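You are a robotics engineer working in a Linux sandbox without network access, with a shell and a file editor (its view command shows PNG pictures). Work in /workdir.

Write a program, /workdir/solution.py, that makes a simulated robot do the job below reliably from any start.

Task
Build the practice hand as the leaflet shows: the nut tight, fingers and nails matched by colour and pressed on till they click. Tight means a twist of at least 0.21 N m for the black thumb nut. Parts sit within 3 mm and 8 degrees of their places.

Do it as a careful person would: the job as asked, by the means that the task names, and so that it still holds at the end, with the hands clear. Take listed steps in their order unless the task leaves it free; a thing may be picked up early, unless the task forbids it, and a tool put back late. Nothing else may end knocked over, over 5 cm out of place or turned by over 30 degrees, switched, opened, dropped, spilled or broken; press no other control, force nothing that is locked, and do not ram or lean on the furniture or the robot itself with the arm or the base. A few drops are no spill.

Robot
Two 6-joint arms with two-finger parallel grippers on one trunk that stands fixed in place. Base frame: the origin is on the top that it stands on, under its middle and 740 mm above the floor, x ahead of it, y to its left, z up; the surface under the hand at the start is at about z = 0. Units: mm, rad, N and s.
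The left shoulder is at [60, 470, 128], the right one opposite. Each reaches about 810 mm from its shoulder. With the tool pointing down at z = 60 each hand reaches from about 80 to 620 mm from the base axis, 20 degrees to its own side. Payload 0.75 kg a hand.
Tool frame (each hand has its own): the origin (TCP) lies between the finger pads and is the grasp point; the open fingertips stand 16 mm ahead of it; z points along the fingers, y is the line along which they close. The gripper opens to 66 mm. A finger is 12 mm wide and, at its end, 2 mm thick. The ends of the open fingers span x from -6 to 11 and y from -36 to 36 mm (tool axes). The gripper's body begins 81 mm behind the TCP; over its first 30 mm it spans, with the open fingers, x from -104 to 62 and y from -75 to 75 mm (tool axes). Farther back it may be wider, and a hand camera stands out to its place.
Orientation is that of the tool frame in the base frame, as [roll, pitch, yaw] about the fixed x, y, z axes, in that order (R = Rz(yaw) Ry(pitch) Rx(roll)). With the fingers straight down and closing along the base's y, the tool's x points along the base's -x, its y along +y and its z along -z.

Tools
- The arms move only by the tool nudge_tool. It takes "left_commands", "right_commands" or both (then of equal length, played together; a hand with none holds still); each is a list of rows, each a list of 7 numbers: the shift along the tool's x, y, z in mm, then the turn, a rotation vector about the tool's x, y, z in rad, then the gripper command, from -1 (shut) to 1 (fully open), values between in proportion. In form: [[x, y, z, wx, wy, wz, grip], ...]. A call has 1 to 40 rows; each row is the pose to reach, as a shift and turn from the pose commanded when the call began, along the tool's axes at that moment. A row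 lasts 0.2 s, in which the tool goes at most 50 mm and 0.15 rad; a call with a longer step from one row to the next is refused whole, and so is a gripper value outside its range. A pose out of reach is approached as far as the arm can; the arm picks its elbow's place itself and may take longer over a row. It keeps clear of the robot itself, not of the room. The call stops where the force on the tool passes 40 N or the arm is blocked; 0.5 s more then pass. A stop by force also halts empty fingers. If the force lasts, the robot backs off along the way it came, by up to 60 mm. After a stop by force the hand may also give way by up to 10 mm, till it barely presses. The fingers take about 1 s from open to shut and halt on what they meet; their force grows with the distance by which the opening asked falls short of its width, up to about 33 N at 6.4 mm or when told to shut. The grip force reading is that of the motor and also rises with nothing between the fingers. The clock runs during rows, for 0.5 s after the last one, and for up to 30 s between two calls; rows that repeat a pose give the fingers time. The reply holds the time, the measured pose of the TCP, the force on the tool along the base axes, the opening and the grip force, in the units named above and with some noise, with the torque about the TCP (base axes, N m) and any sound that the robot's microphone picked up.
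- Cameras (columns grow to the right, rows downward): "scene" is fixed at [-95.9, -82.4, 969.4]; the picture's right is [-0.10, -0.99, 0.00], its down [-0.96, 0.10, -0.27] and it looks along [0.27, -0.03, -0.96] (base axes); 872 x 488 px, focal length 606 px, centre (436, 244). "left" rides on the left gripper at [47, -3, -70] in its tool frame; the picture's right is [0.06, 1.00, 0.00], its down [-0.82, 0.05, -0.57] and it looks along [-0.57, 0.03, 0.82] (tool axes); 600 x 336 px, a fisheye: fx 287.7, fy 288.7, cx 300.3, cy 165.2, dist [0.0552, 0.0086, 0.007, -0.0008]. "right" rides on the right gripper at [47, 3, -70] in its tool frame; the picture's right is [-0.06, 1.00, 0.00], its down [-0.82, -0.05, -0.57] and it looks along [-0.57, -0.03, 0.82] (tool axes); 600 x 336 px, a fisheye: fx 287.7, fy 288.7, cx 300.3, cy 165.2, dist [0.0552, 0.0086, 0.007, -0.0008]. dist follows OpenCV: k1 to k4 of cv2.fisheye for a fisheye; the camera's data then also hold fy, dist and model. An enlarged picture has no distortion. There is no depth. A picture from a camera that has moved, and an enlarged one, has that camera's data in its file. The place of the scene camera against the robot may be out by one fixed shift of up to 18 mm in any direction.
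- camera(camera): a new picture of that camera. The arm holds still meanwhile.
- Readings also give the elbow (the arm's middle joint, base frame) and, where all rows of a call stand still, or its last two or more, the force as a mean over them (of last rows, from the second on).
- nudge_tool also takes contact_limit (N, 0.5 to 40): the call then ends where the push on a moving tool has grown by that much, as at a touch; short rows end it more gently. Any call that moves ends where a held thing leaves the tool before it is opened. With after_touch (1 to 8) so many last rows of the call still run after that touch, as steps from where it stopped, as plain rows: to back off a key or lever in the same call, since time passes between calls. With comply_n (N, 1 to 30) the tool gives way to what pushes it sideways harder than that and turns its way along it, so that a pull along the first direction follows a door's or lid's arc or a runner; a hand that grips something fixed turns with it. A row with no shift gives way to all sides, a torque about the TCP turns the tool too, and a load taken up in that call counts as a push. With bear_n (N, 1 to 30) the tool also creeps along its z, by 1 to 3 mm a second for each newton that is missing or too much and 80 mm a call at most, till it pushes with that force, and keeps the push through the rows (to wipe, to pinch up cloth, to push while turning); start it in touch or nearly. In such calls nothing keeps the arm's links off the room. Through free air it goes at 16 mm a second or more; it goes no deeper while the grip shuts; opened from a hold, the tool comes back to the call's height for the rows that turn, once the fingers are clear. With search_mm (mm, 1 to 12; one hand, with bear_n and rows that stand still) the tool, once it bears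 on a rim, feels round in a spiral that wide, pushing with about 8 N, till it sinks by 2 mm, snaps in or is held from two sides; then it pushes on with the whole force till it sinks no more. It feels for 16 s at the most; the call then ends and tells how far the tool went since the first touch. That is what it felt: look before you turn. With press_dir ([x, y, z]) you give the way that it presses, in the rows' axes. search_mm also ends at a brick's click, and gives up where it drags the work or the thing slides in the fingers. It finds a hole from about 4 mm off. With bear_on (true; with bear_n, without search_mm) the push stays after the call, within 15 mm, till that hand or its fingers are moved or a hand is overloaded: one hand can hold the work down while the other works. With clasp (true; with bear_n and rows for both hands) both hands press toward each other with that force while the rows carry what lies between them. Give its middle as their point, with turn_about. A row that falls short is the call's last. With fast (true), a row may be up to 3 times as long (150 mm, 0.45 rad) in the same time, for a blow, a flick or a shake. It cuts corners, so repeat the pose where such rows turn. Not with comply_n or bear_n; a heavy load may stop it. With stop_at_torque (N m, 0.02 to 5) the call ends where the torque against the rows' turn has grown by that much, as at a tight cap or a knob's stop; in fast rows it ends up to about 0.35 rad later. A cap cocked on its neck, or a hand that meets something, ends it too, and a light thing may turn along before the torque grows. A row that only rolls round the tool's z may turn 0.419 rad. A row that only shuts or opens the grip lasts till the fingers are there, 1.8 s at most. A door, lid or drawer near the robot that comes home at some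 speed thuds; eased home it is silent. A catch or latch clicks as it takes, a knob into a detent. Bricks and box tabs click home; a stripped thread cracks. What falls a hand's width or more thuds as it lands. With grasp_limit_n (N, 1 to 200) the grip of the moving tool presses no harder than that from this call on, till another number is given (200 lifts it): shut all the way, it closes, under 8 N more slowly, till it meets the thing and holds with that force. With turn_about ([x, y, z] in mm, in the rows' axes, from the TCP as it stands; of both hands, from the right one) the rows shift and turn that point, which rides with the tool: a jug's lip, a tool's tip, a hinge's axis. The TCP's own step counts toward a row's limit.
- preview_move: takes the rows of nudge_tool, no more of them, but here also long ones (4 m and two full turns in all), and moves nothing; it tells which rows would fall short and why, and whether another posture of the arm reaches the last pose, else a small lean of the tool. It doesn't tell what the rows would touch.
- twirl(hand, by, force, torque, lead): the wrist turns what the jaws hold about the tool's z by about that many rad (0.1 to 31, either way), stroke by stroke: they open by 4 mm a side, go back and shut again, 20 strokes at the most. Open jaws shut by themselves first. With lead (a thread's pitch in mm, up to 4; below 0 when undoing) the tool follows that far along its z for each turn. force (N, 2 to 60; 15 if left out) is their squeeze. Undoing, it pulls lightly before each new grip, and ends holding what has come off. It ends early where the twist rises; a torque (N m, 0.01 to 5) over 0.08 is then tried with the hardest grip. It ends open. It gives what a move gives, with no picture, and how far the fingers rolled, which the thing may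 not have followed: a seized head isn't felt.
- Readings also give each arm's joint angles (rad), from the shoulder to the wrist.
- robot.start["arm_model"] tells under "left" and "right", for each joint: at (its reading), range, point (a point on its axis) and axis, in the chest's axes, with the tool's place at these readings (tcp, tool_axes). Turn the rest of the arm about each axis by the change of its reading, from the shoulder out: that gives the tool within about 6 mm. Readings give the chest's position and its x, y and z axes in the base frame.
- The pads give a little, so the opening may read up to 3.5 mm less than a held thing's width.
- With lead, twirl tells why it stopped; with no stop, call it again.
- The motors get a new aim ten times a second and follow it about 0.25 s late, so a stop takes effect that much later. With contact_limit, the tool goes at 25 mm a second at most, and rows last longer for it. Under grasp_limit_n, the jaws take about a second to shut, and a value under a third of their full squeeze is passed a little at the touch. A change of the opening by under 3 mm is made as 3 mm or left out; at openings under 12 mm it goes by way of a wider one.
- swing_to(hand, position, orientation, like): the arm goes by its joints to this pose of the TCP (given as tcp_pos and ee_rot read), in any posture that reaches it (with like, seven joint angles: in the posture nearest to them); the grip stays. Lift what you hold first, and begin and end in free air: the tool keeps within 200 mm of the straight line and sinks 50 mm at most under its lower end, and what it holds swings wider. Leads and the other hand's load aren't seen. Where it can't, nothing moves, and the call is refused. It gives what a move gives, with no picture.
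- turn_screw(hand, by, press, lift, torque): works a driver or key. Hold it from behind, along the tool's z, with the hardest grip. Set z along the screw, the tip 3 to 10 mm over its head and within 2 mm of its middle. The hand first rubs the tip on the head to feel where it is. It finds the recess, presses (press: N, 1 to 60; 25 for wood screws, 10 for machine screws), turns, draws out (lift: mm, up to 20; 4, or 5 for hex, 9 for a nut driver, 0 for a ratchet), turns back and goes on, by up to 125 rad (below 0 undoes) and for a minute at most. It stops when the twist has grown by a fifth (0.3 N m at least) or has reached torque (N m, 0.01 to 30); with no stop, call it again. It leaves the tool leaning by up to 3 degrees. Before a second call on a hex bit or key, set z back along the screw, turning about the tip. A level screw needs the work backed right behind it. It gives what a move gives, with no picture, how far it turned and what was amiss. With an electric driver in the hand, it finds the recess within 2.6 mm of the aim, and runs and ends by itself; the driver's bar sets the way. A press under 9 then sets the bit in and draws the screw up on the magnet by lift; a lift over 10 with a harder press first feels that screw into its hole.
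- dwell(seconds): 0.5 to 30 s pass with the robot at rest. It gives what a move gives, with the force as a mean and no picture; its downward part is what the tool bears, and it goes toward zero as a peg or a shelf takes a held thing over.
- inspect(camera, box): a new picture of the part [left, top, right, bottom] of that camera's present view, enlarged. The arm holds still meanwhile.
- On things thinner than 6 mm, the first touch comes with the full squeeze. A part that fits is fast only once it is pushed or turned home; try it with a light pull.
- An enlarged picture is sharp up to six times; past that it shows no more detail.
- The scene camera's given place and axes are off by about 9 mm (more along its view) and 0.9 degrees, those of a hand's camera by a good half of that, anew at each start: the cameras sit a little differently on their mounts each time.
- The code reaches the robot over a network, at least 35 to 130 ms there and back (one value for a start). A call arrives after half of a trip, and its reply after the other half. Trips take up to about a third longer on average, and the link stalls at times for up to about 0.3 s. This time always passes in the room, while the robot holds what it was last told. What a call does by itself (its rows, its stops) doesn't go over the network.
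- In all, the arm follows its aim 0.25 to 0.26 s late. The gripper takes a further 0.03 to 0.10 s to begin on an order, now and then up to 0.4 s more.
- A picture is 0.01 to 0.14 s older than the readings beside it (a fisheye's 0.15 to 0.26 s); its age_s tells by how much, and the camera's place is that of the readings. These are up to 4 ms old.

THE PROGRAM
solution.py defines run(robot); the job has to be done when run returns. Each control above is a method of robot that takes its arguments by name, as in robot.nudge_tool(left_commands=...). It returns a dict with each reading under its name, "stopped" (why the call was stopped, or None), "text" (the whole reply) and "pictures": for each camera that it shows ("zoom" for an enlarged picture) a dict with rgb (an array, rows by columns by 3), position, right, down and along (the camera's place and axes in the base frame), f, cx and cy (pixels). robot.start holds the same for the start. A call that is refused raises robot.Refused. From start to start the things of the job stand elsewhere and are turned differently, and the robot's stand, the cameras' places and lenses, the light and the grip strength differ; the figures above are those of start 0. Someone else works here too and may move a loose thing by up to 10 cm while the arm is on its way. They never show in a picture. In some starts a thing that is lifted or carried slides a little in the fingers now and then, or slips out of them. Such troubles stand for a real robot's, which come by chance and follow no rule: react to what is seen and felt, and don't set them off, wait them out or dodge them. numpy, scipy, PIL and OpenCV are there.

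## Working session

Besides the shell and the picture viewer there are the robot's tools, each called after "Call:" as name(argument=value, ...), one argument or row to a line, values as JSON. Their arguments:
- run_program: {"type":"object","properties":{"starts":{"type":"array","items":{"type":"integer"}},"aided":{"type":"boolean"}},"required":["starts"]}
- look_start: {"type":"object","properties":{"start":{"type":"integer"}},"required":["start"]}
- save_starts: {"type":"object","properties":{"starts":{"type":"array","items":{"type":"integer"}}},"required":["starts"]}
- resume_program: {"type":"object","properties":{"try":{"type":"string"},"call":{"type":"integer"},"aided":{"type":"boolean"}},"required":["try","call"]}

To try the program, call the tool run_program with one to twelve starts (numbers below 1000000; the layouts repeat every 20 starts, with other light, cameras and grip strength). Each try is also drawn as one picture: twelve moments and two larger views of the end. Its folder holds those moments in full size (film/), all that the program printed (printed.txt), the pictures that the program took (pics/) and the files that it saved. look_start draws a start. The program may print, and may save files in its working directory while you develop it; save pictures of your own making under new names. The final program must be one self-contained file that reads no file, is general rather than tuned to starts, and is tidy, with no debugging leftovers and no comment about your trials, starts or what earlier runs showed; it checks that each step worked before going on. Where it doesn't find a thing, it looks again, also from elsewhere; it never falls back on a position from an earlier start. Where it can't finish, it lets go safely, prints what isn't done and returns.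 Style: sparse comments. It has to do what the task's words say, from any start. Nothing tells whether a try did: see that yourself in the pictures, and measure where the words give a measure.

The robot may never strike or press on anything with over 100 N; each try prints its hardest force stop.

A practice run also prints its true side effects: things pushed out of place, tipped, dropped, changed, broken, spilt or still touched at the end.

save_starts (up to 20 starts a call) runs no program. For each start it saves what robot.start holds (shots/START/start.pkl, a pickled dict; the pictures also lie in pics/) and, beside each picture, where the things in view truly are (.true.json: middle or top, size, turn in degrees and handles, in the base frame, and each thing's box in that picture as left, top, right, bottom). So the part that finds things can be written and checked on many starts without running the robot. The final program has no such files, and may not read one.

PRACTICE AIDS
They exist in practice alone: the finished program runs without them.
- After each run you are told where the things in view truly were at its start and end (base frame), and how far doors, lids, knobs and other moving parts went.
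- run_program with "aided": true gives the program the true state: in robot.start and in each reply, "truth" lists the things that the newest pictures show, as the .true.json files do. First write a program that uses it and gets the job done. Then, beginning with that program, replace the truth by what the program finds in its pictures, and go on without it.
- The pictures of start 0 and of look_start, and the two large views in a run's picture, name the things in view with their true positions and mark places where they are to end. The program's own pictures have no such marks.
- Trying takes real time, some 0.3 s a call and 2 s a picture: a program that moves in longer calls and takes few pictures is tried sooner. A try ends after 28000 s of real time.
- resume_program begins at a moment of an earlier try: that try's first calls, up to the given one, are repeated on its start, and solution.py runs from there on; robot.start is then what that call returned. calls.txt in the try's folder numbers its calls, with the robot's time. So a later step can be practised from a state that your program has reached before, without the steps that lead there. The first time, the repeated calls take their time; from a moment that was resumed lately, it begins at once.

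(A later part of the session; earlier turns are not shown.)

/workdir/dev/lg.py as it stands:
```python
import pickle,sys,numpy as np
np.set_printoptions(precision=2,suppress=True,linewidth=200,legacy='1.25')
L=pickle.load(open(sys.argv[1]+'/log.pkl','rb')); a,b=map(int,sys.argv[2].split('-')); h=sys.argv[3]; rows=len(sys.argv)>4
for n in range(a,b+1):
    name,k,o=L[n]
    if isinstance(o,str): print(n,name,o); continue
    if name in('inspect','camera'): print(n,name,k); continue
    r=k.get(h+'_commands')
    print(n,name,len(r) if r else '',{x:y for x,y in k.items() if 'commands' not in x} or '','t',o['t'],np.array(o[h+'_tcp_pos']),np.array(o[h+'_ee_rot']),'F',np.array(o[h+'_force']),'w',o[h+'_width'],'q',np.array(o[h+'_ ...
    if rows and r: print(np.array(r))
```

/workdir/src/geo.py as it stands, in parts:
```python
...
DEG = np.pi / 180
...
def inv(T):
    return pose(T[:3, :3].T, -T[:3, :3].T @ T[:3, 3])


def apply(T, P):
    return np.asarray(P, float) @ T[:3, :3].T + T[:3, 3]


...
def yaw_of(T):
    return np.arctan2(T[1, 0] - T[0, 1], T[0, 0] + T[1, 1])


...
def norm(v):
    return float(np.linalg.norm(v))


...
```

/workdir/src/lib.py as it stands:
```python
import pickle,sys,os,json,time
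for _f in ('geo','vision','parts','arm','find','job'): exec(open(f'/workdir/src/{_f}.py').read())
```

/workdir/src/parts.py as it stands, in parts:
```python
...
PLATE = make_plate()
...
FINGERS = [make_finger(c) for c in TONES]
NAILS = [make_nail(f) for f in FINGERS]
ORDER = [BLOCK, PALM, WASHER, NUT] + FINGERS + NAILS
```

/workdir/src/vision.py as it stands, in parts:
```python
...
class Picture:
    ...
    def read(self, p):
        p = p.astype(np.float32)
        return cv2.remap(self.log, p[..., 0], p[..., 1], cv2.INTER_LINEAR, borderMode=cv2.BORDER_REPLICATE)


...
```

```bash
cd /workdir/runs; sed -n 416,452p 051_start5/notes.txt | cut -c1-220; python3 /workdir/dev/lg.py 051_start5 800-816 right
```

```text
== blue_nail call 782 cpu 75 wall 2546 [ 0.52  0.01  0.19  0.29 -0.16 -0.22] [ 0.01 -0.4  -0.57  0.25  0.08 -0.05]
  grip left -2.16 [-2.8  0.  17.7] 0 0
  grip right 0.96 [-2.8  0.  17.7] 0 0
  grip right 0.96 [-2.8  0.  17.7] 0 0
  ov133 search blue nail floor 19 (array([ 165.66, -293.  ,   24.89]), -90.7, 0.3, 0.94, False)
  grip right 1.0 [-2.8  0.  17.7] 0 0
  ov134 blue nail 0.94 d [-0.44  0.23  0.5   0.02 -0.18 -0.12] edge 80/85
  settle True 3 [ 0.82 -0.04] [ 0.43 -0.2  -0.4 ] [[-1, -21, -16, -1, -1, -6], [2, 7, -2, 4, 9, 1]]
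    sink [ 166.   -285.88   25.38] [2.3 1.  6.2] 29.9
    sink [ 165.88 -286.12   25.17] [1.3 0.3 5.6] 29.9
    sink [ 165.76 -285.87   23.76] [1.1 1.2 6.1] 29.9
  descend [ 0.93 -0.38]
  ov135 blue nail 0.88 d [-0.71  0.28  0.3  -0.83 -1.99 -2.81] edge 57/65
picked blue nail width 14.1 tip in part [ 0.98 -0.24  0.99] tilt 2.6 camera x 1.0
  ov136 blue nail 0.94 d [ 0.11 -0.04  0.2   0.65  0.8   0.4 ] edge 61/65
  ov137 asm 0.70 d [-0.26 -1.66  1.04  0.59 -0.05  0.29] edge 208/332 post 31/31 top 1/1 stud 17/31 pin 0/25 hole 37/43 tab 6/6 face 34/45 dot 23/24 slot 65/67
  ov138 blue finger 0.59 d [ 0.14 -0.02  0.1  -0.01  0.14  0.03] dot 24/24 slot 15/15 edge 27/73
  # 810 nudge_tool heard: pop
  settle True 8 [ 1.34 -2.32] [-0.13  0.15  0.04] [[-1, -33, -16, -2, -1, 1], [2, -13, -2, 2, 9, 6]]
  ov139 blue nail 0.97 d [ 0.09 -0.12  0.25  0.6   1.67  0.99] edge 62/64
  ov140 asm 0.68 d [ 0.19  0.36 -0.05  0.14  0.02 -0.02] edge 225/362 post 38/38 stud 14/31 pin 4/25 hole 33/34 tab 10/10 face 28/33 dot 11/24 slot 50/52
  settle True 5 [ 0.71 -1.22] [ 0.14  0.01 -0.11] [[-1, -35, -14, -3, -2, 0], [2, -16, 2, 1, 9, 5]]
    sink [237.72  45.03  63.23] [-0.4 -0.4  3.5] 13.9
  touch [-0.29 -0.58  7.17] 3.5
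  settle True 3 [ 0.56 -1.11] [ 0.16 -0.12 -0.01] [[-2, -34, -16, -2, 1, 0], [2, -14, -2, 3, 10, 5]]
    sink [237.23  45.27  63.34] [-0.8 -1.6  3.6] 13.9
  touch [ 0.18 -0.31  7.28] 3.6
    push 5 [237.56  44.46  61.34] [ 0.2 -3.9  3.2] 13.9
    push 8 [237.26  45.53  60.15] [ 5.3 12.9 12.9] 13.9
    push 11 [235.94  44.7   59.12] [ 2.4 10.6 14.2] 13.9
    push 14 [235.89  44.89  57.02] [-2.5 -5.6 10.7] 13.9
  ov141 blue nail 0.95 d [ 0.05 -0.03  0.12  0.02  0.54  0.67] edge 62/65
  ov142 asm 0.69 d [-0.   -0.11  0.51  0.39  0.   -0.04] edge 192/318 post 34/35 stud 21/31 pin 3/25 hole 42/42 tab 10/10 face 24/30 dot 24/24 slot 44/52
plug True [ 0.65  1.19  1.06  0.14 -1.08  0.47]
  ov143 asm 0.70 d [ 0.29 -0.27  0.16  0.26  0.01 -0.01] edge 276/444 post 43/43 stud 21/31 pin 2/25 hole 42/42 tab 12/12 face 32/37 dot 35/37 slot 44/52
  ov144 blue nail 0.98 d [ 0.5   1.19 -1.24  0.54 -0.29  0.59] edge 83/85
offset blue nail [ 0.51  1.15 -1.27  0.54 -0.29  0.59] clicked False
800 nudge_tool 6  t 1487.4 [ 182.2 -290.4   64.9] [ 3.12 -0.   -1.57] F [ 1.5 -1.5 -7.8] w 14.1 q [ 0.96 -0.29  0.    2.46  0.02  0.99 -0.63] 
801 inspect {'camera': 'right', 'box': [241, 112, 348, 122]}
802 nudge_tool 6  t 1489.7 [ 182.2 -290.4  114.9] [ 3.12  0.   -1.56] F [ 0.1  0.  -8.5] w 14.1 q [ 0.95 -0.38  0.    2.34  0.02  1.2  -0.64] 
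803 nudge_tool 40  t 1498.5 [236.8  32.6 108.1] [-3.09  0.03  2.38] F [ -7.2 -21.5  -4.6] w 14.1 q [ 1.23  0.73  0.    0.85 -0.    1.62  2.  ] 
804 nudge_tool 11  t 1501.3 [240.7  53.2  82.7] [-3.09  0.04  2.21] F [ 7.3 24.4  3.3] w 14.1 q [ 1.24  0.87  0.    0.69 -0.    1.66  2.17] 
805 inspect {'camera': 'right', 'box': [243, 115, 351, 125]}
806 inspect {'camera': 'right', 'box': [253, 153, 355, 163]}
807 inspect {'camera': 'right', 'box': [0, 0, 600, 336]}
808 nudge_tool 11  t 1507.3 [252.5  34.3  75.9] [-3.12 -0.02  2.2 ] F [ 2.1  4.1 10.1] w 14.1 q [1.2  0.73 0.   0.97 0.03 1.46 2.13] 
809 nudge_tool 10  t 1509.9 [251.9  34.6  74.1] [-3.12 -0.02  2.2 ] F [ 7.9 17.1 12.1] w 14.1 q [1.2  0.72 0.   0.98 0.03 1.44 2.13] 
810 nudge_tool 10  t 1512.6 [249.8  33.6  75.1] [-3.12 -0.02  2.2 ] F [ 7.3 13.1 10.5] w 14.1 q [1.2  0.72 0.   0.99 0.03 1.44 2.13] 
811 nudge_tool 10  t 1515.2 [250.5  34.   75.8] [-3.12 -0.03  2.2 ] F [ 5.9 14.4  8.6] w 14.1 q [1.2  0.72 0.   0.99 0.03 1.44 2.14] 
812 nudge_tool 10  t 1517.8 [250.9  33.3  77.1] [-3.12 -0.02  2.2 ] F [4.8 9.3 7.4] w 14.1 q [1.2  0.72 0.   0.98 0.03 1.45 2.13] 
813 nudge_tool 10  t 1520.5 [250.5  34.4  78. ] [-3.13 -0.02  2.2 ] F [-2.6 -5.7 -0.4] w 13.9 q [1.2  0.72 0.   0.98 0.03 1.44 2.14] 
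814 nudge_tool 10  t 1523.1 [251.6  35.7  85.6] [-3.13 -0.03  2.2 ] F [2.5 5.8 3.9] w 13.9 q [1.2  0.71 0.   0.96 0.03 1.46 2.13] 
815 nudge_tool 10  t 1525.7 [252.1  33.3  78.3] [-3.12 -0.03  2.2 ] F [4.  8.9 5.3] w 13.9 q [1.19 0.71 0.   0.99 0.03 1.44 2.13] 
816 inspect {'camera': 'right', 'box': [241, 115, 352, 125]}
```

```bash
cd /workdir/runs; sed -n 1,60p 051_start1/notes.txt | grep -E "search|plate|calib" | cut -c1-200;  sed -n '/^== washer/,/^== thumb_nut/p' 051_start1/notes.txt | grep -v "  settle\|sink" | cut -c1-200 | tail -32; ls 051_start1/pics | head -40
```

```text
plate [345.43 -27.35  -0.     0.     0.    -2.07]
  calibrated left 0.0 [ 0.   -0.63  0.51 -0.75  2.06  1.64] [ 43.92  -0.74 -67.5 ]
  calibrated left 1.4 [-0.   -0.76  0.66 -1.33  1.72 -0.79] [ 43.82  -0.55 -67.57]
  calibrated left 1.4 [-0.   -0.64  0.5  -1.3   1.78 -0.66] [ 43.85  -0.54 -67.56]
  calibrated left 1.4 [-0.   -0.45  0.34 -1.37  1.74 -0.76] [ 43.83  -0.56 -67.59]
  calibrated right 0.0 [-0.    0.28 -1.04  1.64 -1.39  0.3 ] [ 41.34   9.96 -60.54]
  calibrated right 0.9 [-0.   -0.8   0.7   1.65 -2.09  0.05] [ 41.4   10.02 -60.49]
  calibrated right 1.3 [-0.   -0.77  0.69  1.54 -2.13  0.  ] [ 41.42   9.91 -60.5 ]
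  calibrated right 2.7 [-0.   -0.76  0.64  1.39 -2.12 -0.14] [ 41.28   9.87 -60.6 ]
  ov- search pink block floor 8 (array([153.82, 239.36,  20.02]), 165.5, 0.4, 0.95, False)
  ov- search palm floor 8 (array([310.88, 192.54,  23.9 ]), -2.0, 0.2, 1.0, False)
  ov- search washer floor 16 None
  ov- search washer floor 8 None
  ov- search thumb nut floor 8 (array([196.31, 111.65,  20.23]), 28.6, 0.1, 0.81, False)
  ov- search blue finger floor 8 (array([ 305.8 , -185.29,   24.47]), -92.1, 0.1, 1.0, 'blue')
  ov- search green finger floor 8 (array([ 150.54, -187.47,   24.03]), -91.0, 3.8, 0.87, 'green')
  ov- search yellow finger floor 8 (array([ 359.06, -199.7 ,   20.76]), -91.9, 0.1, 1.0, 'yellow')
  ov- search orange finger floor 8 None
  ov- search pink finger floor 8 (array([ 254.31, -184.46,   23.78]), -92.0, 0.2, 1.0, 'pink')
  ov- search blue nail floor 22 (array([ 202.41, -283.23,   21.7 ]), -92.3, 0.1, 0.87, False)
  ov- search green nail floor 22 (array([ 358.93, -288.8 ,   22.98]), -92.0, 0.2, 0.98, False)
  ov- search yellow nail floor 22 (array([ 253.95, -284.93,   23.74]), -92.3, 0.1, 0.98, False)
  ov- search orange nail floor 22 (array([ 305.35, -286.7 ,   25.58]), -92.3, 0.1, 0.99, False)
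  ov- search pink nail floor 22 (array([ 147.81, -280.38,   29.54]), -91.8, 0.0, 0.81, False)
  ov1 search pink block floor 10 (array([155.45, 240.22,  18.3 ]), 165.5, 0.2, 0.96, False)
EXC pick Trouble('the washer was not found') call 270 tips [array([306.46, 420.79, 236.35]), array([274.9 ,  -5.36, 120.77])]
  ov- search washer floor 16 None
  ov- search washer floor 8 (array([ 157.98, -158.63,    8.23]), 0.3, 3.7, 0.47, False)
  ov125 search washer floor 16 None
  ov126 search washer floor 8 None
  ov127 search washer floor 54 None
  ov128 search washer floor 16 None
  ov129 search washer floor 8 None
  ov130 search washer floor 54 None
  ov131 search washer floor 16 None
  ov132 search washer floor 8 None
  ov133 search washer floor 54 None
  ov134 search washer floor 16 (array([268.37, 109.55,  15.71]), 2.7, 0.0, 1.0, False)
  grip left 0.86 [-9.3   0.   13.62] 25 0
  # 286 preview_move right hand would fall short: row 7, 8, 9, 10, 11, 12, 13 (row 7: the arm would meet the other arm; short by 18.0 mm and 0.087 rad; another posture of the arm reaches the last pose
  grip right 0.86 [-9.3   0.   13.62] 25 0
  grip left 0.86 [-9.3   0.   13.62] 25 0
  ov135 search washer floor 15 (array([268.78, 111.04,  17.37]), 7.0, 0.0, 1.0, False)
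  grip left 0.87 [-9.3   0.   13.62] 25 0
  ov136 washer 1.00 d [-0.03 -0.27  0.17 -0.   -0.    0.14] edge 57/57 hole 26/26
  descend [ 0.95 -0.06]
  ov137 washer 1.00 d [ 0.04  0.05  0.01 -0.13 -0.26  0.4 ] edge 39/39 hole 26/26
picked washer width 20.9 tip in part [-0.03 -0.05  0.32] tilt 24.8 camera x 0.91
  ov138 washer 1.00 d [-0.04 -0.02  0.14 -0.04 -0.03  0.15] edge 39/39 hole 26/26
  ov139 asm 0.85 d [-0.06  0.01 -0.17  0.04  0.05  0.07] edge 113/145 post 44/44 top 10/20 stud 16/16 pin 20/25 hole 38/38 peg 72/72 tab 47/66
  ov140 washer 0.97 d [ 1.83 -0.03  0.18  0.23 -0.03  0.11] edge 40/40 hole 24/26
  ov141 asm 0.83 d [ 0.4  -0.1  -0.02 -0.03  0.    0.  ] edge 112/145 post 42/42 top 10/20 stud 19/19 pin 25/25 hole 28/28 peg 57/57 tab 38/62
  lower 0.4 [ 0.9  -7.43 11.06]
  ov142 asm 0.81 d [-0.05  0.19 -0.02  0.08  0.01 -0.02] edge 151/189 post 83/83 top 30/40 stud 31/31 pin 6/25 hole 28/28 peg 94/94 tab 50/96
  ov143 washer 1.00 d [ 0.11 -0.38  0.79 -0.01 -0.01 -0.11] edge 57/57
offset washer [ 0.11 -0.38  0.79 -0.01 -0.01 -0.11] clicked False
== thumb_nut call 329 cpu 39 wall 649 [-0.12  0.29  0.27  0.23 -0.14 -0.09] [ 0.41  0.03 -0.3   0.15  0.07  0.09]
000_left.json
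000_left.png
000_right.json
000_right.png
000_scene.json
000_scene.png
006_zoom.json
006_zoom.png
007_zoom.json
007_zoom.png
011_zoom.json
011_zoom.png
012_zoom.json
012_zoom.png
015_zoom.json
015_zoom.png
018_zoom.json
018_zoom.png
022_zoom.json
022_zoom.png
028_zoom.json
028_zoom.png
029_zoom.json
029_zoom.png
032_zoom.json
032_zoom.png
035_zoom.json
035_zoom.png
038_zoom.json
038_zoom.png
042_zoom.json
042_zoom.png
043_zoom.json
043_zoom.png
044_zoom.json
044_zoom.png
045_zoom.json
045_zoom.png
052_zoom.json
052_zoom.png
```

```bash
cd /workdir/src; cat vision.py geo.py
```

```text
# ---------------------------------------------------------------- pictures

class Picture:
    def __init__(self, p):
        self.f, self.centre = p["f"], np.array([p["cx"], p["cy"]]) - .5
        self.log = np.log(cv2.GaussianBlur(p["rgb"].astype(np.float32), (0, 0), .8) + 12)
        self.size = np.array(p["rgb"].shape[1::-1])

    def project(self, X):
        return X[..., :2] / np.maximum(X[..., 2:], 1e-3) * self.f + self.centre

    def shows(self, p, border=4):
        return (p > border).all(-1) & (p < self.size - border).all(-1)

    def read(self, p):
        p = p.astype(np.float32)
        return cv2.remap(self.log, p[..., 0], p[..., 1], cv2.INTER_LINEAR, borderMode=cv2.BORDER_REPLICATE)


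class View:
    """Pictures from one camera pose, with the (features, pose) pairs that may stand in their way."""

    def __init__(self, pictures, cam, others=()):
        self.pictures, self.cam, self.others = sorted(pictures, key=lambda p: -p.f), cam, list(others)

    def behind(self, others):
        return View(self.pictures, self.cam, self.others + list(others))

    def colours(self, P):
        X = apply(inv(self.cam), P).reshape(-1, 3)
        out = np.full(X.shape, np.nan, np.float32)
        todo = np.flatnonzero(X[:, 2] > 5)
        for pic in self.pictures:
            p = pic.project(X[todo])
            ok = pic.shows(p, 1)
            p = np.rint(p[ok]).astype(int)
            out[todo[ok]] = pic.log[p[:, 1], p[:, 0]]
            todo = todo[~ok]
        return out.reshape(np.shape(P))


def camera_pose(p):
    return pose(Rot.from_matrix(np.array([p["right"], p["down"], p["along"]]).T).as_matrix(), p["position"])


def fisheye_pixel(c, u, v):
    r = max(np.hypot(u, v), 1e-9)
    t = np.arctan(r)
    d = t * np.polyval([*c["dist"][::-1], 1], t * t) / r
    return c["cx"] + c["f"] * u * d, c["cy"] + c["fy"] * v * d


def fisheye_ray(c, x, y):
    a, b = (x - c["cx"]) / c["f"], (y - c["cy"]) / c["fy"]
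    t = d = max(np.hypot(a, b), 1e-9)
    for _ in range(8):
        t = d / np.polyval([*c["dist"][::-1], 1], t * t)
    return a * np.tan(t) / d, b * np.tan(t) / d


def fisheye_box(c, X):
    """A strip of the fisheye picture whose enlargement, a square, holds the camera-frame points."""
    uv = np.clip(X[:, :2] / np.maximum(X[:, 2:], 5), -1.5, 1.5)
    lo, hi = uv.min(0), uv.max(0)
    u, v = (lo + hi) / 2
    v = np.clip(v, -.58, .58)
    s = min(max(hi[0] - u, hi[1] - v, v - lo[1], .14), 1.6)
    u = np.clip(u, s - 1.65, 1.65 - s)
    x0, x1, y = fisheye_pixel(c, u - s, v)[0], fisheye_pixel(c, u + s, v)[0], fisheye_pixel(c, u, v)[1]
    gain = .7 * c["f"] / (1 + u * u + v * v + s * s)
    for _ in range(14):
        y, x0 = np.clip(y, 5, 331), np.clip(x0, 0, 585)
        x1 = np.clip(x1, x0 + 12, 600)
        box = [x0, y - 5, x1, y + 5]
        P = np.array([fisheye_ray(c, a, b) for a in box[::2] for b in box[1::2]])
        x0 += gain * (u - s - P[:, 0].min())
        x1 += gain * (u + s - P[:, 0].max())
        y += gain * (v - (P[:, 1].min() + P[:, 1].max()) / 2)
    return [int(round(k)) for k in box]


# ---------------------------------------------------------------- edge fitting

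class Feature:
    """A flat loop, or the outline of a convex solid. Outward across its edge, tone . log(rgb) rises;
    blend is the weight of a change of any kind. Without a tone it only hides things.
    bore is the radius of a hole that goes from the loop right through the part."""

    def __init__(self, name, verts, tone=None, solid=True, step=1.5, sigma=.08, keep=None, blend=0., bore=0.):
        self.name, self.verts, self.tone, self.solid = name, np.asarray(verts, float), tone, solid
        self.step, self.sigma, self.keep, self.blend, self.bore = step, sigma, keep, blend, bore
        self.planes = np.unique(ConvexHull(self.verts).equations.round(5), axis=0) if solid else None

    def moved(self, T):
        keep = self.keep and (lambda P: self.keep(apply(inv(T), P)))
        return Feature(self.name, apply(T, self.verts), self.tone, self.solid, self.step, self.sigma, keep, self.blend)

    def outline(self, T):
        """Vertices in clockwise order in the picture, for the part at T in the camera's frame."""
        X = apply(T, self.verts)
        d = unit(X.mean(0))
        if (X @ d).min() < 1:
            return None
        if not self.solid:
            facing = unit(np.cross(X - X[0], np.roll(X, -1, 0) - X[0]).sum(0)) @ d < -.15
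            return self.verts[::-1] if facing else None
        a = unit(np.cross([0, 1, .01], d))
        return self.verts[ConvexHull(np.c_[X @ a, X @ np.cross(d, a)] / (X @ d)[:, None]).vertices]

    def samples(self, T):
        V = None if self.tone is None else self.outline(T)
        if V is None:
            return np.zeros((0, 3)), np.zeros((0, 3))
        P, along = walk(V, self.step)
        ok = self.keep(P) if self.keep else slice(None)
        return P[ok], along[ok]


def walk(V, step):
    sides = np.roll(V, -1, 0) - V
    ends = np.r_[0, np.cumsum(np.linalg.norm(sides, axis=1))]
    n = max(int(ends[-1] / step), 6)
    s = (np.arange(n) + .5) * ends[-1] / n
    k = np.searchsorted(ends, s) - 1
    return V[k] + unit(sides[k]) * (s - ends[k])[:, None], unit(sides[k])


def hidden(X, things, margin=.4, skip=None):
    """Which camera-frame points lie behind a solid of the (features, pose) pairs, or in line with a jaw."""
    out = np.zeros(len(X), bool)
    near = 1 - (4 * margin + .5) / np.linalg.norm(X, axis=1)
    for feats, T in things:
        back = inv(T)
        eye, P = back[:3, 3], apply(back, X)
        blocked = np.ones(len(X), bool)
        for f in (f for f in feats if f.bore):
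            middle = f.verts.mean(0)
            passes = [eye + (P - eye) * np.minimum((z - eye[2]) / (P[:, 2:] - eye[2] - 1e-9), 1) for z in (0, middle[2])]
            blocked &= np.linalg.norm((passes - middle)[..., :2], axis=2).max(0) > f.bore - margin
        for f in feats:
            if f.solid and f is not skip:
                a = f.planes[:, :3] @ eye + f.planes[:, 3] - margin
                b = (P - eye) @ f.planes[:, :3].T
                t = -a / np.where(np.abs(b) < 1e-9, 1e-9, b)
                enter = np.where(b < 0, t, 0).max(1)
                out |= blocked & (enter < np.where(b >= 0, t, np.inf).min(1)) & (enter < near + (f.name == "jaw"))
    return out


def sample_edges(view, feats, T, margin):
    """Rows of: point, direction, tone, blend, sigma and feature number, for the edges in sight."""
    back = inv(view.cam)
    rows = [np.zeros((0, 12))]
    for k, f in enumerate(feats):
        P, along = f.samples(back @ T)
        if len(P):
            ok = ~hidden(apply(back @ T, P), [(feats, back @ T)], .1, f)
            rows.append(np.c_[P, along, np.tile([*f.tone, f.blend, f.sigma, k], (len(P), 1))][ok])
    S = np.vstack(rows)
    X = apply(back @ T, S[:, :3])
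    return S[(X[:, 2] > 10) & ~hidden(X, [(f, back @ U) for f, U in view.others], margin)]


def response(slope, S):
    return np.einsum("nsc,nc->ns", slope, S[:, 6:9]) + S[:, 9:10] * np.sqrt(np.square(slope).mean(2))


def find_edges(view, S, T, reach):
    """Searches across each sampled edge, reach mm either way; gives the plane through the eye and what it finds."""
    T = inv(view.cam) @ T
    X, X2 = apply(T, S[:, :3]), apply(T, S[:, :3] + .1 * S[:, 3:6])
    n = len(X)
    plane, strength, grain, seen = np.zeros((n, 3)), np.zeros(n), np.ones(n), np.zeros(n, bool)
    for pic in view.pictures:
        k = np.flatnonzero(pic.shows(pic.project(X)) & ~seen)
        if len(k) == 0:
            continue
        seen[k] = True
        p = pic.project(X[k])
        t = unit(pic.project(X2[k]) - p)
        out = np.c_[t[:, 1], -t[:, 0]]
        m = unit(np.cross(X[k], X2[k]))
        px_mm = pic.f / X[k, 2] / np.hypot(m[:, 0], m[:, 1])
        span = np.maximum(reach * px_mm, 2.5)
        half = int(np.clip(span.max(), 5, 24))
        step = np.maximum(span / half, .5)
        line = p[:, None] + (np.arange(-half - 2, half + 3) * step[:, None])[..., None] * out[:, None]
        profile = sum(pic.read(line + a * t[:, None]) for a in (-1.5, 0, 1.5)) / 3
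        slope = (profile[:, 2:] - profile[:, :-2]) / np.minimum(step, 1.5)[:, None, None]
        g = response(slope, S[k])
        peak = np.where((g[:, 1:-1] >= g[:, :-2]) & (g[:, 1:-1] >= g[:, 2:]), g[:, 1:-1], 0)
        places, r = np.arange(-half, half + 1), np.arange(len(k))
        best = np.argmax(peak * np.exp(-.7 * (places / half) ** 2), 1)
        # the logarithm finds an edge in any light, but shifts it toward the dark side
        g = response(slope * np.exp(profile[:, 1:-1] - profile[r, best + 2, None]), S[k])
        top = np.argmax(np.where(np.abs(places + half - best[:, None]) * step[:, None] <= 2, g[:, 1:-1], -9), 1)
        a, b, c = g[r, top], g[r, top + 1], g[r, top + 2]
        d = (top - half + np.clip((c - a) / np.maximum(2 * (2 * b - a - c), 1e-6), -.5, .5)) * step
        q = (p + d[:, None] * out - pic.centre) / pic.f
        plane[k] = unit(np.c_[out, -(q * out).sum(1)])
        strength[k], grain[k] = peak[r, best], np.maximum(step / 2, 1) / px_mm
    return plane @ view.cam[:3, :3].T, strength, grain, seen


class Fit:
    def __init__(self, T, names, good):
        self.T, self.names, self.good = T, names, good

    def count(self, *names):
        return int(self.good[np.isin(self.names, names)].sum() if names else self.good.sum())

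    def share(self, *names):
        return self.count(*names) / max(np.isin(self.names, names).sum() if names else len(self.names), 6)


def fit(views, feats, T, prior, reach=3., centre=None, pivot=(0, 0, 0)):
    """Refines a part's pose T. prior: sigmas (mm, degrees) of the pivot about the pose centre, in the part's axes."""
    A = np.eye(6)
    A[:3, 3:] = np.cross(np.eye(3), pivot).T
    W0 = A.T @ np.diag(1 / np.square(np.r_[prior[:3], np.multiply(prior[3:], DEG)])) @ A
    centre = T if centre is None else centre
    reaches = [reach, reach]
    while reaches[-1] > .5:
        reaches.append(max(reaches[-1] * .55, .5))
    for reach in reaches + [.5]:
        rows = []
        for view in views:
            S = sample_edges(view, feats, T, .3 + reach / 3)
            m, strength, grain, seen = find_edges(view, S, T, reach)
            rows.append(np.c_[S[:, :3], m, m @ view.cam[:3, 3], np.hypot(S[:, 10], .35 * grain),
                              np.clip(strength / EDGE_FLOOR - 1, 0, 1), S[:, 11]][seen])
        E = np.vstack(rows)
        P, m, level, sigma, trust = E[:, :3], E[:, 3:6], E[:, 6], E[:, 7], E[:, 8]
        for cut in (2 * reach, reach, reach * .6, reach * .4):
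            e = (apply(T, P) * m).sum(1) - level
            w = trust * np.clip(1 - (e / np.maximum(cut, 3 * sigma)) ** 2, 0, 1) ** 2 / (sigma ** 2 + (reach / 10) ** 2)
            local = m @ T[:3, :3]
            J = np.c_[local, np.cross(P, local)]
            H = J.T @ (J * w[:, None]) / 4 + W0
            T = T @ twist(-np.linalg.solve(H, J.T @ (w * e) / 4 + W0 @ untwist(inv(centre) @ T)))
    names = np.array([f.name for f in feats])[E[:, 9].astype(int)]
    return Fit(T, names, (trust > .3) & (np.abs(e) < 2.5 * sigma))


EDGE_FLOOR = .04


# ---------------------------------------------------------------- coarse search

def probes(loop, gap, tone, n, weight=1., keep=None):
    """Rows of: point inside, point outside, tone and weight, round an anticlockwise flat loop."""
    P, along = walk(loop, np.linalg.norm(np.roll(loop, -1, 0) - loop, axis=1).sum() / (n + .5))
    out = np.cross(along, [0, 0, 1]) * gap
    rows = np.c_[P - out, P + out, np.tile([*tone, 0], (len(P), 1))]
    rows = rows[keep(P)] if keep else rows
    rows[:, 9] = weight / len(rows)
    return rows


def contrast(view, rows, poses):
    """How well the probes match at each pose, from -1 to 1."""
    out = []
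    for k in range(0, len(poses), 2000):
        T = poses[k:k + 2000]
        a, b = (view.colours(P @ T[:, :3, :3].transpose(0, 2, 1) + T[:, None, :3, 3]) for P in (rows[:, :3], rows[:, 3:6]))
        c = np.nan_to_num(np.einsum("npc,pc->np", b - a, rows[:, 6:9]))
        out.append(np.tanh(c / .25) @ rows[:, 9] / rows[:, 9].sum())
    return np.concatenate(out)


def scatter(sigma, n, about=(0, 0, 0)):
    v = RANDOM.normal(size=(n, 6)) * np.r_[sigma[:3], np.multiply(sigma[3:], DEG)]
    v[0] = 0
    D = np.tile(np.eye(4), (n, 1, 1))
    D[:, :3, :3] = Rot.from_rotvec(v[:, 3:]).as_matrix()
    D[:, :3, 3] = v[:, :3] + about - D[:, :3, :3] @ np.asarray(about, float)
    return D


def best_poses(view, rows, poses, count, apart):
    """Numbers of the best matching poses that differ from each other."""
    score = contrast(view, rows, poses)
    order = np.argsort(-score)[:600]
    marks = rows[::max(len(rows) // 6, 1), :3] @ poses[order, :3, :3].transpose(0, 2, 1) + poses[order, None, :3, 3]
    out = []
    while len(order) and len(out) < count:
        out.append(order[0])
        far = np.linalg.norm(marks - marks[0], axis=2).max(1) > apart
        order, marks = order[far], marks[far]
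    return out


def polish(view, rows, T, sigma, about):
    for scale in (1, .6, .35):
        poses = T @ scatter(np.multiply(sigma, scale), 250, about)
        poses = poses[np.argsort(-contrast(view, rows, poses))[:8]]
        T = poses[0] @ twist(np.mean([untwist(inv(poses[0]) @ U) for U in poses], 0))
    return T


def round_spots(view, area, z, radius, tone, count):
    """Middles of the clearest round patches at height z; area is x0, x1, y0, y1."""
    xs, ys = np.meshgrid(np.arange(*area[:2]), np.arange(*area[2:]))
    level = np.einsum("yxc,c->yx", view.colours(np.stack([xs, ys, np.full(xs.shape, z)], -1)), tone)
    pad, gap = int(radius * 1.5 + 3), max(1.5, .3 * radius)
    level = np.pad(level, pad, constant_values=np.nan)
    score = np.zeros(xs.shape, np.float32)
    for d in ring(0, 0, 0, 1, 12):
        (i, j), (k, m) = (pad + np.rint(d[1::-1] * r).astype(int) for r in (radius - gap, radius + gap))
        c = level[k:k + xs.shape[0], m:m + xs.shape[1]] - level[i:i + xs.shape[0], j:j + xs.shape[1]]
        score += np.tanh(np.nan_to_num(c) / .3)
    score = cv2.GaussianBlur(score, (0, 0), .8)
    peaks = np.argwhere((score >= cv2.dilate(score, np.ones((7, 7), np.uint8))) & (score > 1.5))
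    peaks = peaks[np.argsort(-score[tuple(peaks.T)])[:count]]
    return [np.array([xs[i, j], ys[i, j], z]) for i, j in peaks]


RANDOM = np.random.default_rng(0)


import re
import time

import cv2
import numpy as np
from scipy.optimize import least_squares
from scipy.spatial import ConvexHull
from scipy.spatial.transform import Rotation as Rot

# ---------------------------------------------------------------- geometry

DEG = np.pi / 180


def rotv(v):
    return Rot.from_rotvec(v).as_matrix()


def logr(R):
    return Rot.from_matrix(R).as_rotvec()


def rx(a):
    return rotv([a, 0, 0])


def ry(a):
    return rotv([0, a, 0])


def rz(a):
    return rotv([0, 0, a])


def pose(R=np.eye(3), p=(0, 0, 0)):
    T = np.eye(4)
    T[:3, :3], T[:3, 3] = R, p
    return T


def shift(x=0., y=0., z=0.):
    return pose(p=(x, y, z))


def flat(x, y, z, yaw=0.):
    return pose(rz(yaw), (x, y, z))


def spun(degrees):
    return pose(rz(degrees * DEG))


def inv(T):
    return pose(T[:3, :3].T, -T[:3, :3].T @ T[:3, 3])


def apply(T, P):
    return np.asarray(P, float) @ T[:3, :3].T + T[:3, 3]


def twist(v):
    return pose(rotv(v[3:]), v[:3])


def untwist(T):
    return np.r_[T[:3, 3], logr(T[:3, :3])]


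def yaw_of(T):
    return np.arctan2(T[1, 0] - T[0, 1], T[0, 0] + T[1, 1])


def tilt_of(T):
    return np.arccos(np.clip(T[2, 2], -1, 1))


def wrap(a):
    return (a + np.pi) % (2 * np.pi) - np.pi


def norm(v):
    return float(np.linalg.norm(v))


def unit(v):
    v = np.asarray(v, float)
    return v / np.maximum(np.linalg.norm(v, axis=-1, keepdims=True), 1e-12)


def ring(x, y, z, r, n=24, phase=0.):
    a = phase + np.arange(n) * 2 * np.pi / n
    return np.c_[x + r * np.cos(a), y + r * np.sin(a), np.full(n, z)]


def rect(x, y, z, length, width, r=0., n=4):
    out = []
    for k, (sx, sy) in enumerate(((1, 1), (-1, 1), (-1, -1), (1, -1))):
        for a in (k + np.linspace(0, 1, n + 1 if r else 1)) * np.pi / 2:
            out.append([x + sx * (length / 2 - r) + r * np.cos(a), y + sy * (width / 2 - r) + r * np.sin(a), z])
    return np.array(out)


def prism(outline, z):
    return np.vstack([outline, np.c_[outline[:, :2], np.full(len(outline), z)]])


def section(x, width, z0, z1, power, y=0.):
    a = (np.arange(20) + .5) * np.pi / 10
    c, s = (np.sign(v) * np.abs(v) ** power for v in (np.cos(a), np.sin(a)))
    return np.c_[np.full(20, x), y + width / 2 * c, (z0 + z1) / 2 + (z1 - z0) / 2 * s]


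def turned(R, about):
    return pose(R, np.asarray(about, float) - R @ about)
```

View /workdir/runs/051_start1/pics/043_zoom.png

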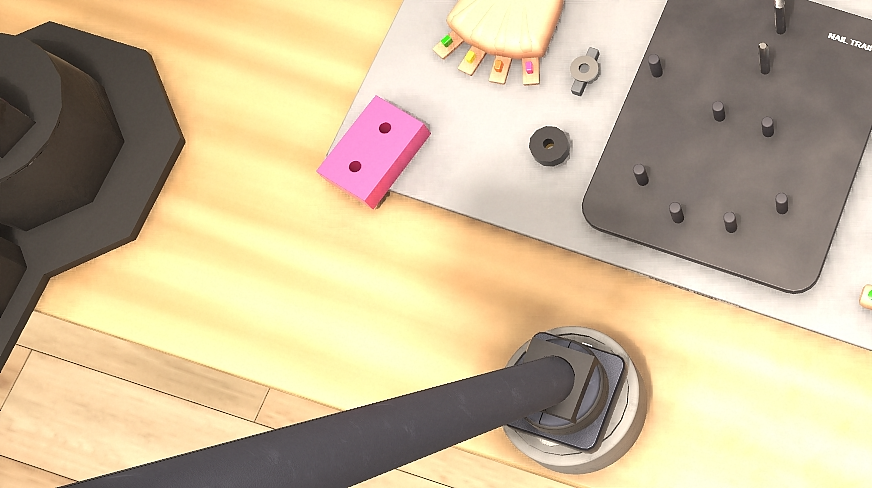

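View /workdir/runs/051_start1/pics/045_zoom.png

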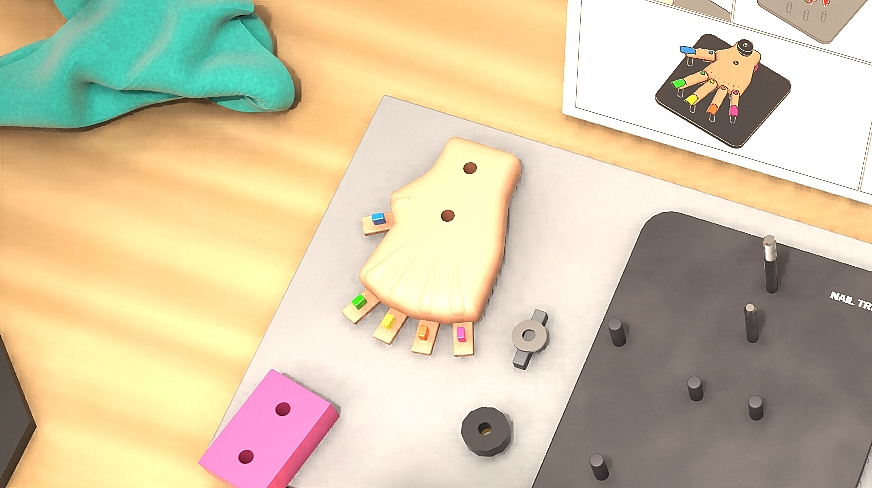

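```bash
cd /workdir; cat dev/off.py; ls shots | head -80 | tr '\n' ' '; ls dev
```

```text
import pickle,glob,json,sys
exec(open('/workdir/src/lib.py').read())
np.set_printoptions(precision=2, suppress=True, linewidth=200)
ALL=[PLATE,BLOCK,PALM,WASHER,NUT]+FINGERS+NAILS; BY={p.name:p for p in ALL}
def u6(T): return untwist(T)/np.repeat([1,DEG],3)
def looks(run, st):
    """Hand-camera views of a run, in order."""
    L=pickle.load(open(f'/workdir/runs/{run}/log.pkl','rb')); S=pickle.load(open(f'/workdir/runs/{st}','rb'))
    files=sorted(f for f in glob.glob(f'/workdir/runs/{run}/pics/*.png') if not f.split('/')[-1].startswith('000'))
    key=lambda p:(p['f'],p['cx'],p['cy'],tuple(p['position'])); files={key(json.load(open(f[:-3]+'json'))):f for f in files}
    out=[]; prev=None; width={'left':66,'right':66}
    for i,(n,k,r) in enumerate(L):
        if isinstance(r,dict):
            for s in width: width[s]=r.get(s+'_width',width[s])
        if n=='inspect' and k['camera']!='scene':
            p=dict(r['pictures']['zoom']); p['rgb']=cv2.imread(files[key(p)])[:,:,::-1]; A=S['arms'][k['camera']]
            if prev!=i-1 or out[-1]['side']!=k['camera']:
                q=inverse(inv(A['shoulder'])@camera_pose(p)@inv(A['given_mount'])); tool=A['base']@forward(q+A['offset'])
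                out.append(dict(call=i,pics=[],tool=tool,cam=tool@A['mount'],width=width[k['camera']],side=k['camera']))
            out[-1]['pics'].append(p); prev=i
    for o in out: o['view']=View([Picture(p) for p in o['pics']],o['cam'],[(jaws(o['width'],None),o['tool'])])
    return out,S
def resid(view,feats,T):
    """Mean outward offset (mm) of the found edges, by feature name."""
    S=sample_edges(view,feats,T,.4); m,st,gr,seen=find_edges(view,S,T,.5)
    e=-((apply(T,S[:,:3])-view.cam[:3,3])*m).sum(1); ok=seen&(st>.06); names=np.array([f.name for f in feats])[S[:,11].astype(int)]
    return {str(n):round(float(np.median(e[ok&(names==n)])),2) for n in dict.fromkeys(names) if (ok&(names==n)).sum()>4}
def surveys(run):
    """Scene views of a run: lists of consecutive scene pictures."""
    L=pickle.load(open(f'/workdir/runs/{run}/log.pkl','rb')); S=pickle.load(open(f'/workdir/runs/{run}/st_end.pkl','rb'))
    files=sorted(f for f in glob.glob(f'/workdir/runs/{run}/pics/*.png') if not f.split('/')[-1].startswith('000'))
    key=lambda p:(p['f'],p['cx'],p['cy'],tuple(p['position'])); F={}
    for f in files: F.setdefault(key(json.load(open(f[:-3]+'json'))),[]).append(f)
    out=[]; prev=None
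    for i,(n,k,r) in enumerate(L):
        if n=='inspect' and k['camera']=='scene':
            p=dict(r['pictures']['zoom']); p['file']=F[key(p)].pop(0); p['rgb']=cv2.imread(p['file'])[:,:,::-1]
            if prev!=i-1: out.append([])
            out[-1].append(p); prev=i
    return [(View([Picture(p) for p in ps],S['scene_cam']),ps) for ps in out if len(ps)==4]
0 1 10 11 12 13 14 15 16 17 18 19 2 3 4 5 6 7 8 9 G2.pkl
T1.pkl
T2.pkl
T3.pkl
T4.pkl
T5.pkl
T7.pkl
an1.py
an2.py
an3.py
an4.py
an5.py
base.py
bias.py
blk1.py
bp.py
cal1.py
cal2.py
cal3.py
cal4.py
cal5.py
cal6.py
cal7.py
cam.py
cams.pkl
core.py
devtools.py
e1.py
e2.py
f1.py
g1.py
g2.py
id1.py
id2.py
k1.py
k2.py
k3.py
kin.py
ledge.py
lf.py
lg.py
m1.py
m2.py
m3.py
m4.py
m5.py
m6.py
m7.py
n1.py
n2.py
nl.py
off.py
ov.py
plot.py
pv.py
r1.py
r2.py
rl.py
s1.py
s2.py
s3.py
s4.py
s5.py
side.py
t1.py
t2.py
t3.py
t4.py
trace.py
```

View /workdir/runs/051_start2/film.png

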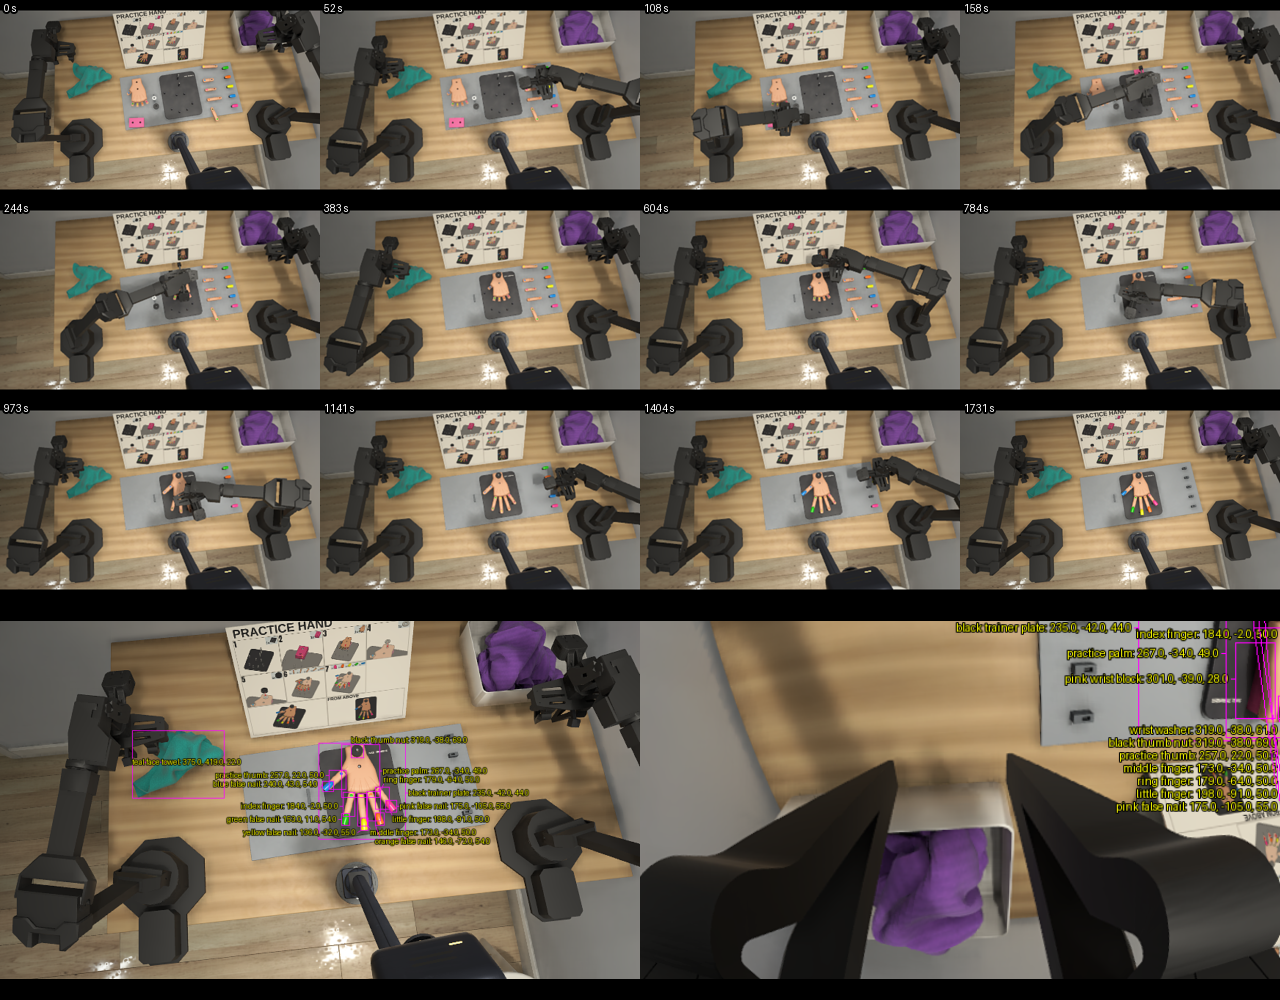

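```bash
cd /workdir/runs; ls 051_start2/film; for s in 1 2 3 5 6 7 8 11 12 13 14 15; do echo "--- $s"; grep -E "^offset (palm|pink block)" 051_start$s/notes.txt | cut -c1-120; python3 - <<EOF
import pickle,numpy as np
np.set_printoptions(precision=1,suppress=True,linewidth=200)
exec(open('/workdir/src/lib.py').read())
S=pickle.load(open('051_start$s/st_end.pkl','rb'))
B=S['built']; BY={p.name:p for p in [PLATE]+ORDER}
ideal={PLATE:np.eye(4)}
for p in ORDER: ideal[p]=ideal[p.parent]@p.home
print('palm yaw',round(yaw_of(B['palm'])/DEG,1),B['palm'][:2,3],'finger yaw',np.array([yaw_of(inv(B['palm']@p.home)@B[p.name])/DEG for p in FINGERS]),'nail err',np.array([norm((apply(B[p.name],p.middle)-apply(ideal[p],p.middle))[:2]) for p in NAILS]))
EOF
done
```

```text
00_0s.png
01_52s.png
02_108s.png
03_158s.png
04_244s.png
05_383s.png
06_604s.png
07_784s.png
08_973s.png
09_1141s.png
10_1404s.png
11_1731s.png
--- 1
offset pink block [ 0.43 -0.49  0.94 -0.09  0.06 -0.15] clicked False
offset palm [-0.25  0.24  0.73  0.03 -0.03  0.23] clicked False
palm yaw -0.1 [-0.5 -0.3] finger yaw [-0.3 -0.6 -0.2 -0.   0.1] nail err [0.4 0.3 0.5 0.1 0.5]
--- 2
offset pink block [ 0.37 -0.48  0.92  0.07 -0.01 -0.12] clicked False
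offset palm [ 0.43  0.47  0.77  0.03 -0.13 -0.13] clicked False
palm yaw -0.3 [0.7 0.2] finger yaw [ 0.4 -1.3  1.7 -0.9  0.4] nail err [1.7 3.7 1.8 4.2 2.6]
--- 3
offset pink block [ 0.27 -0.46  1.07  0.29 -0.03 -0.04] clicked False
offset palm [ 0.08  0.29  0.76  0.05 -0.04 -0.33] clicked False
palm yaw -0.1 [0.3 0.4] finger yaw [-0.9 -0.7 -0.4 -0.6  0. ] nail err [1.8 1.  2.1 2.  0.9]
--- 5
offset pink block [0.54 0.11 0.93 0.03 0.11 0.2 ] clicked False
offset palm [ 0.1  -0.32  0.83  0.   -0.13  0.07] clicked False
palm yaw 0.1 [0.1 0.2] finger yaw [ 0.1  0.2  0.6 -0.1  3.9] nail err [1.6 0.5 0.1 1.  3.6]
--- 6
offset pink block [-0.21 -0.08  1.09 -0.07 -0.24  0.19] clicked False
offset palm [ 0.31 -0.59  0.77  0.02 -0.09 -0.07] clicked False
palm yaw 0.1 [ 0.4 -0.7] finger yaw [-0.  -0.4 -0.1  0.1  1.1] nail err [1.6 0.7 1.2 1.4 1.2]
--- 7
offset pink block [-0.08  0.49  0.84  0.08 -0.17 -0.15] clicked False
offset palm [-0.05 -0.2   0.81  0.06 -0.07 -0.02] clicked False
palm yaw -0.1 [ 0.8 -1.9] finger yaw [-0.1 -0.  -0.9  1.1 -0.2] nail err [1.5 1.7 1.5 2.4 0.7]
--- 8
offset pink block [-0.47 -0.22  1.09  0.26 -0.05 -0.19] clicked False
offset palm [ 0.23 -0.17  0.89  0.   -0.09  0.  ] clicked False
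palm yaw -0.4 [ 0.3 -1. ] finger yaw [-0.3 -0.4  0.1 -0.1  0.2] nail err [0.8 1.  0.1 0.1 1. ]
--- 11
offset pink block [ 0.56 -0.45  0.95  0.09 -0.09  0.06] clicked False
offset palm [ 0.62 -0.3   0.72  0.01 -0.08  0.13] clicked False
palm yaw -0.3 [ 0.7 -0.6] finger yaw [ 0.3  0.8  0.1 -0.1  2.2] nail err [1.3 0.7 1.5 1.2 1.2]
--- 12
offset pink block [-0.45  0.26  0.87 -0.09  0.03 -0.05] clicked False
offset palm [ 0.33  0.67  0.72  0.07 -0.1   0.08] clicked False
palm yaw -0.4 [ 0.4 -0.2] finger yaw [0.4 1.3 1.  1.5 0.5] nail err [1.8 0.8 1.7 1.2 1.7]
--- 13
offset pink block [ 0.44 -0.1   0.99  0.38 -0.   -0.04] clicked False
offset palm [-0.2   0.28  1.03  0.01 -0.17 -0.06] clicked False
palm yaw -0.5 [-0.1 -0.5] finger yaw [-2.6  0.9  0.7  0.1  1.3] nail err [3.6 0.5 1.1 1.3 0.6]
--- 14
offset pink block [ 0.17 -0.53  1.05 -0.16  0.06  0.14] clicked False
offset palm [ 0.37 -0.18  0.88  0.02 -0.15 -0.23] clicked False
palm yaw -0.7 [ 0.5 -0.8] finger yaw [ 0.2 -0.1 -0.5  0.3  0.1] nail err [1.7 1.7 1.5 2.1 2. ]
--- 15
offset pink block [ 0.08  0.07  1.29  0.08  0.24 -0.22] clicked False
offset palm [ 0.44 -0.3   0.76  0.02 -0.06 -0.01] clicked False
palm yaw 1.1 [0.6 0.1] finger yaw [-0.3  0.1  0.4  0.7  0.8] nail err [0.3 2.5 3.6 4.3 4. ]
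```

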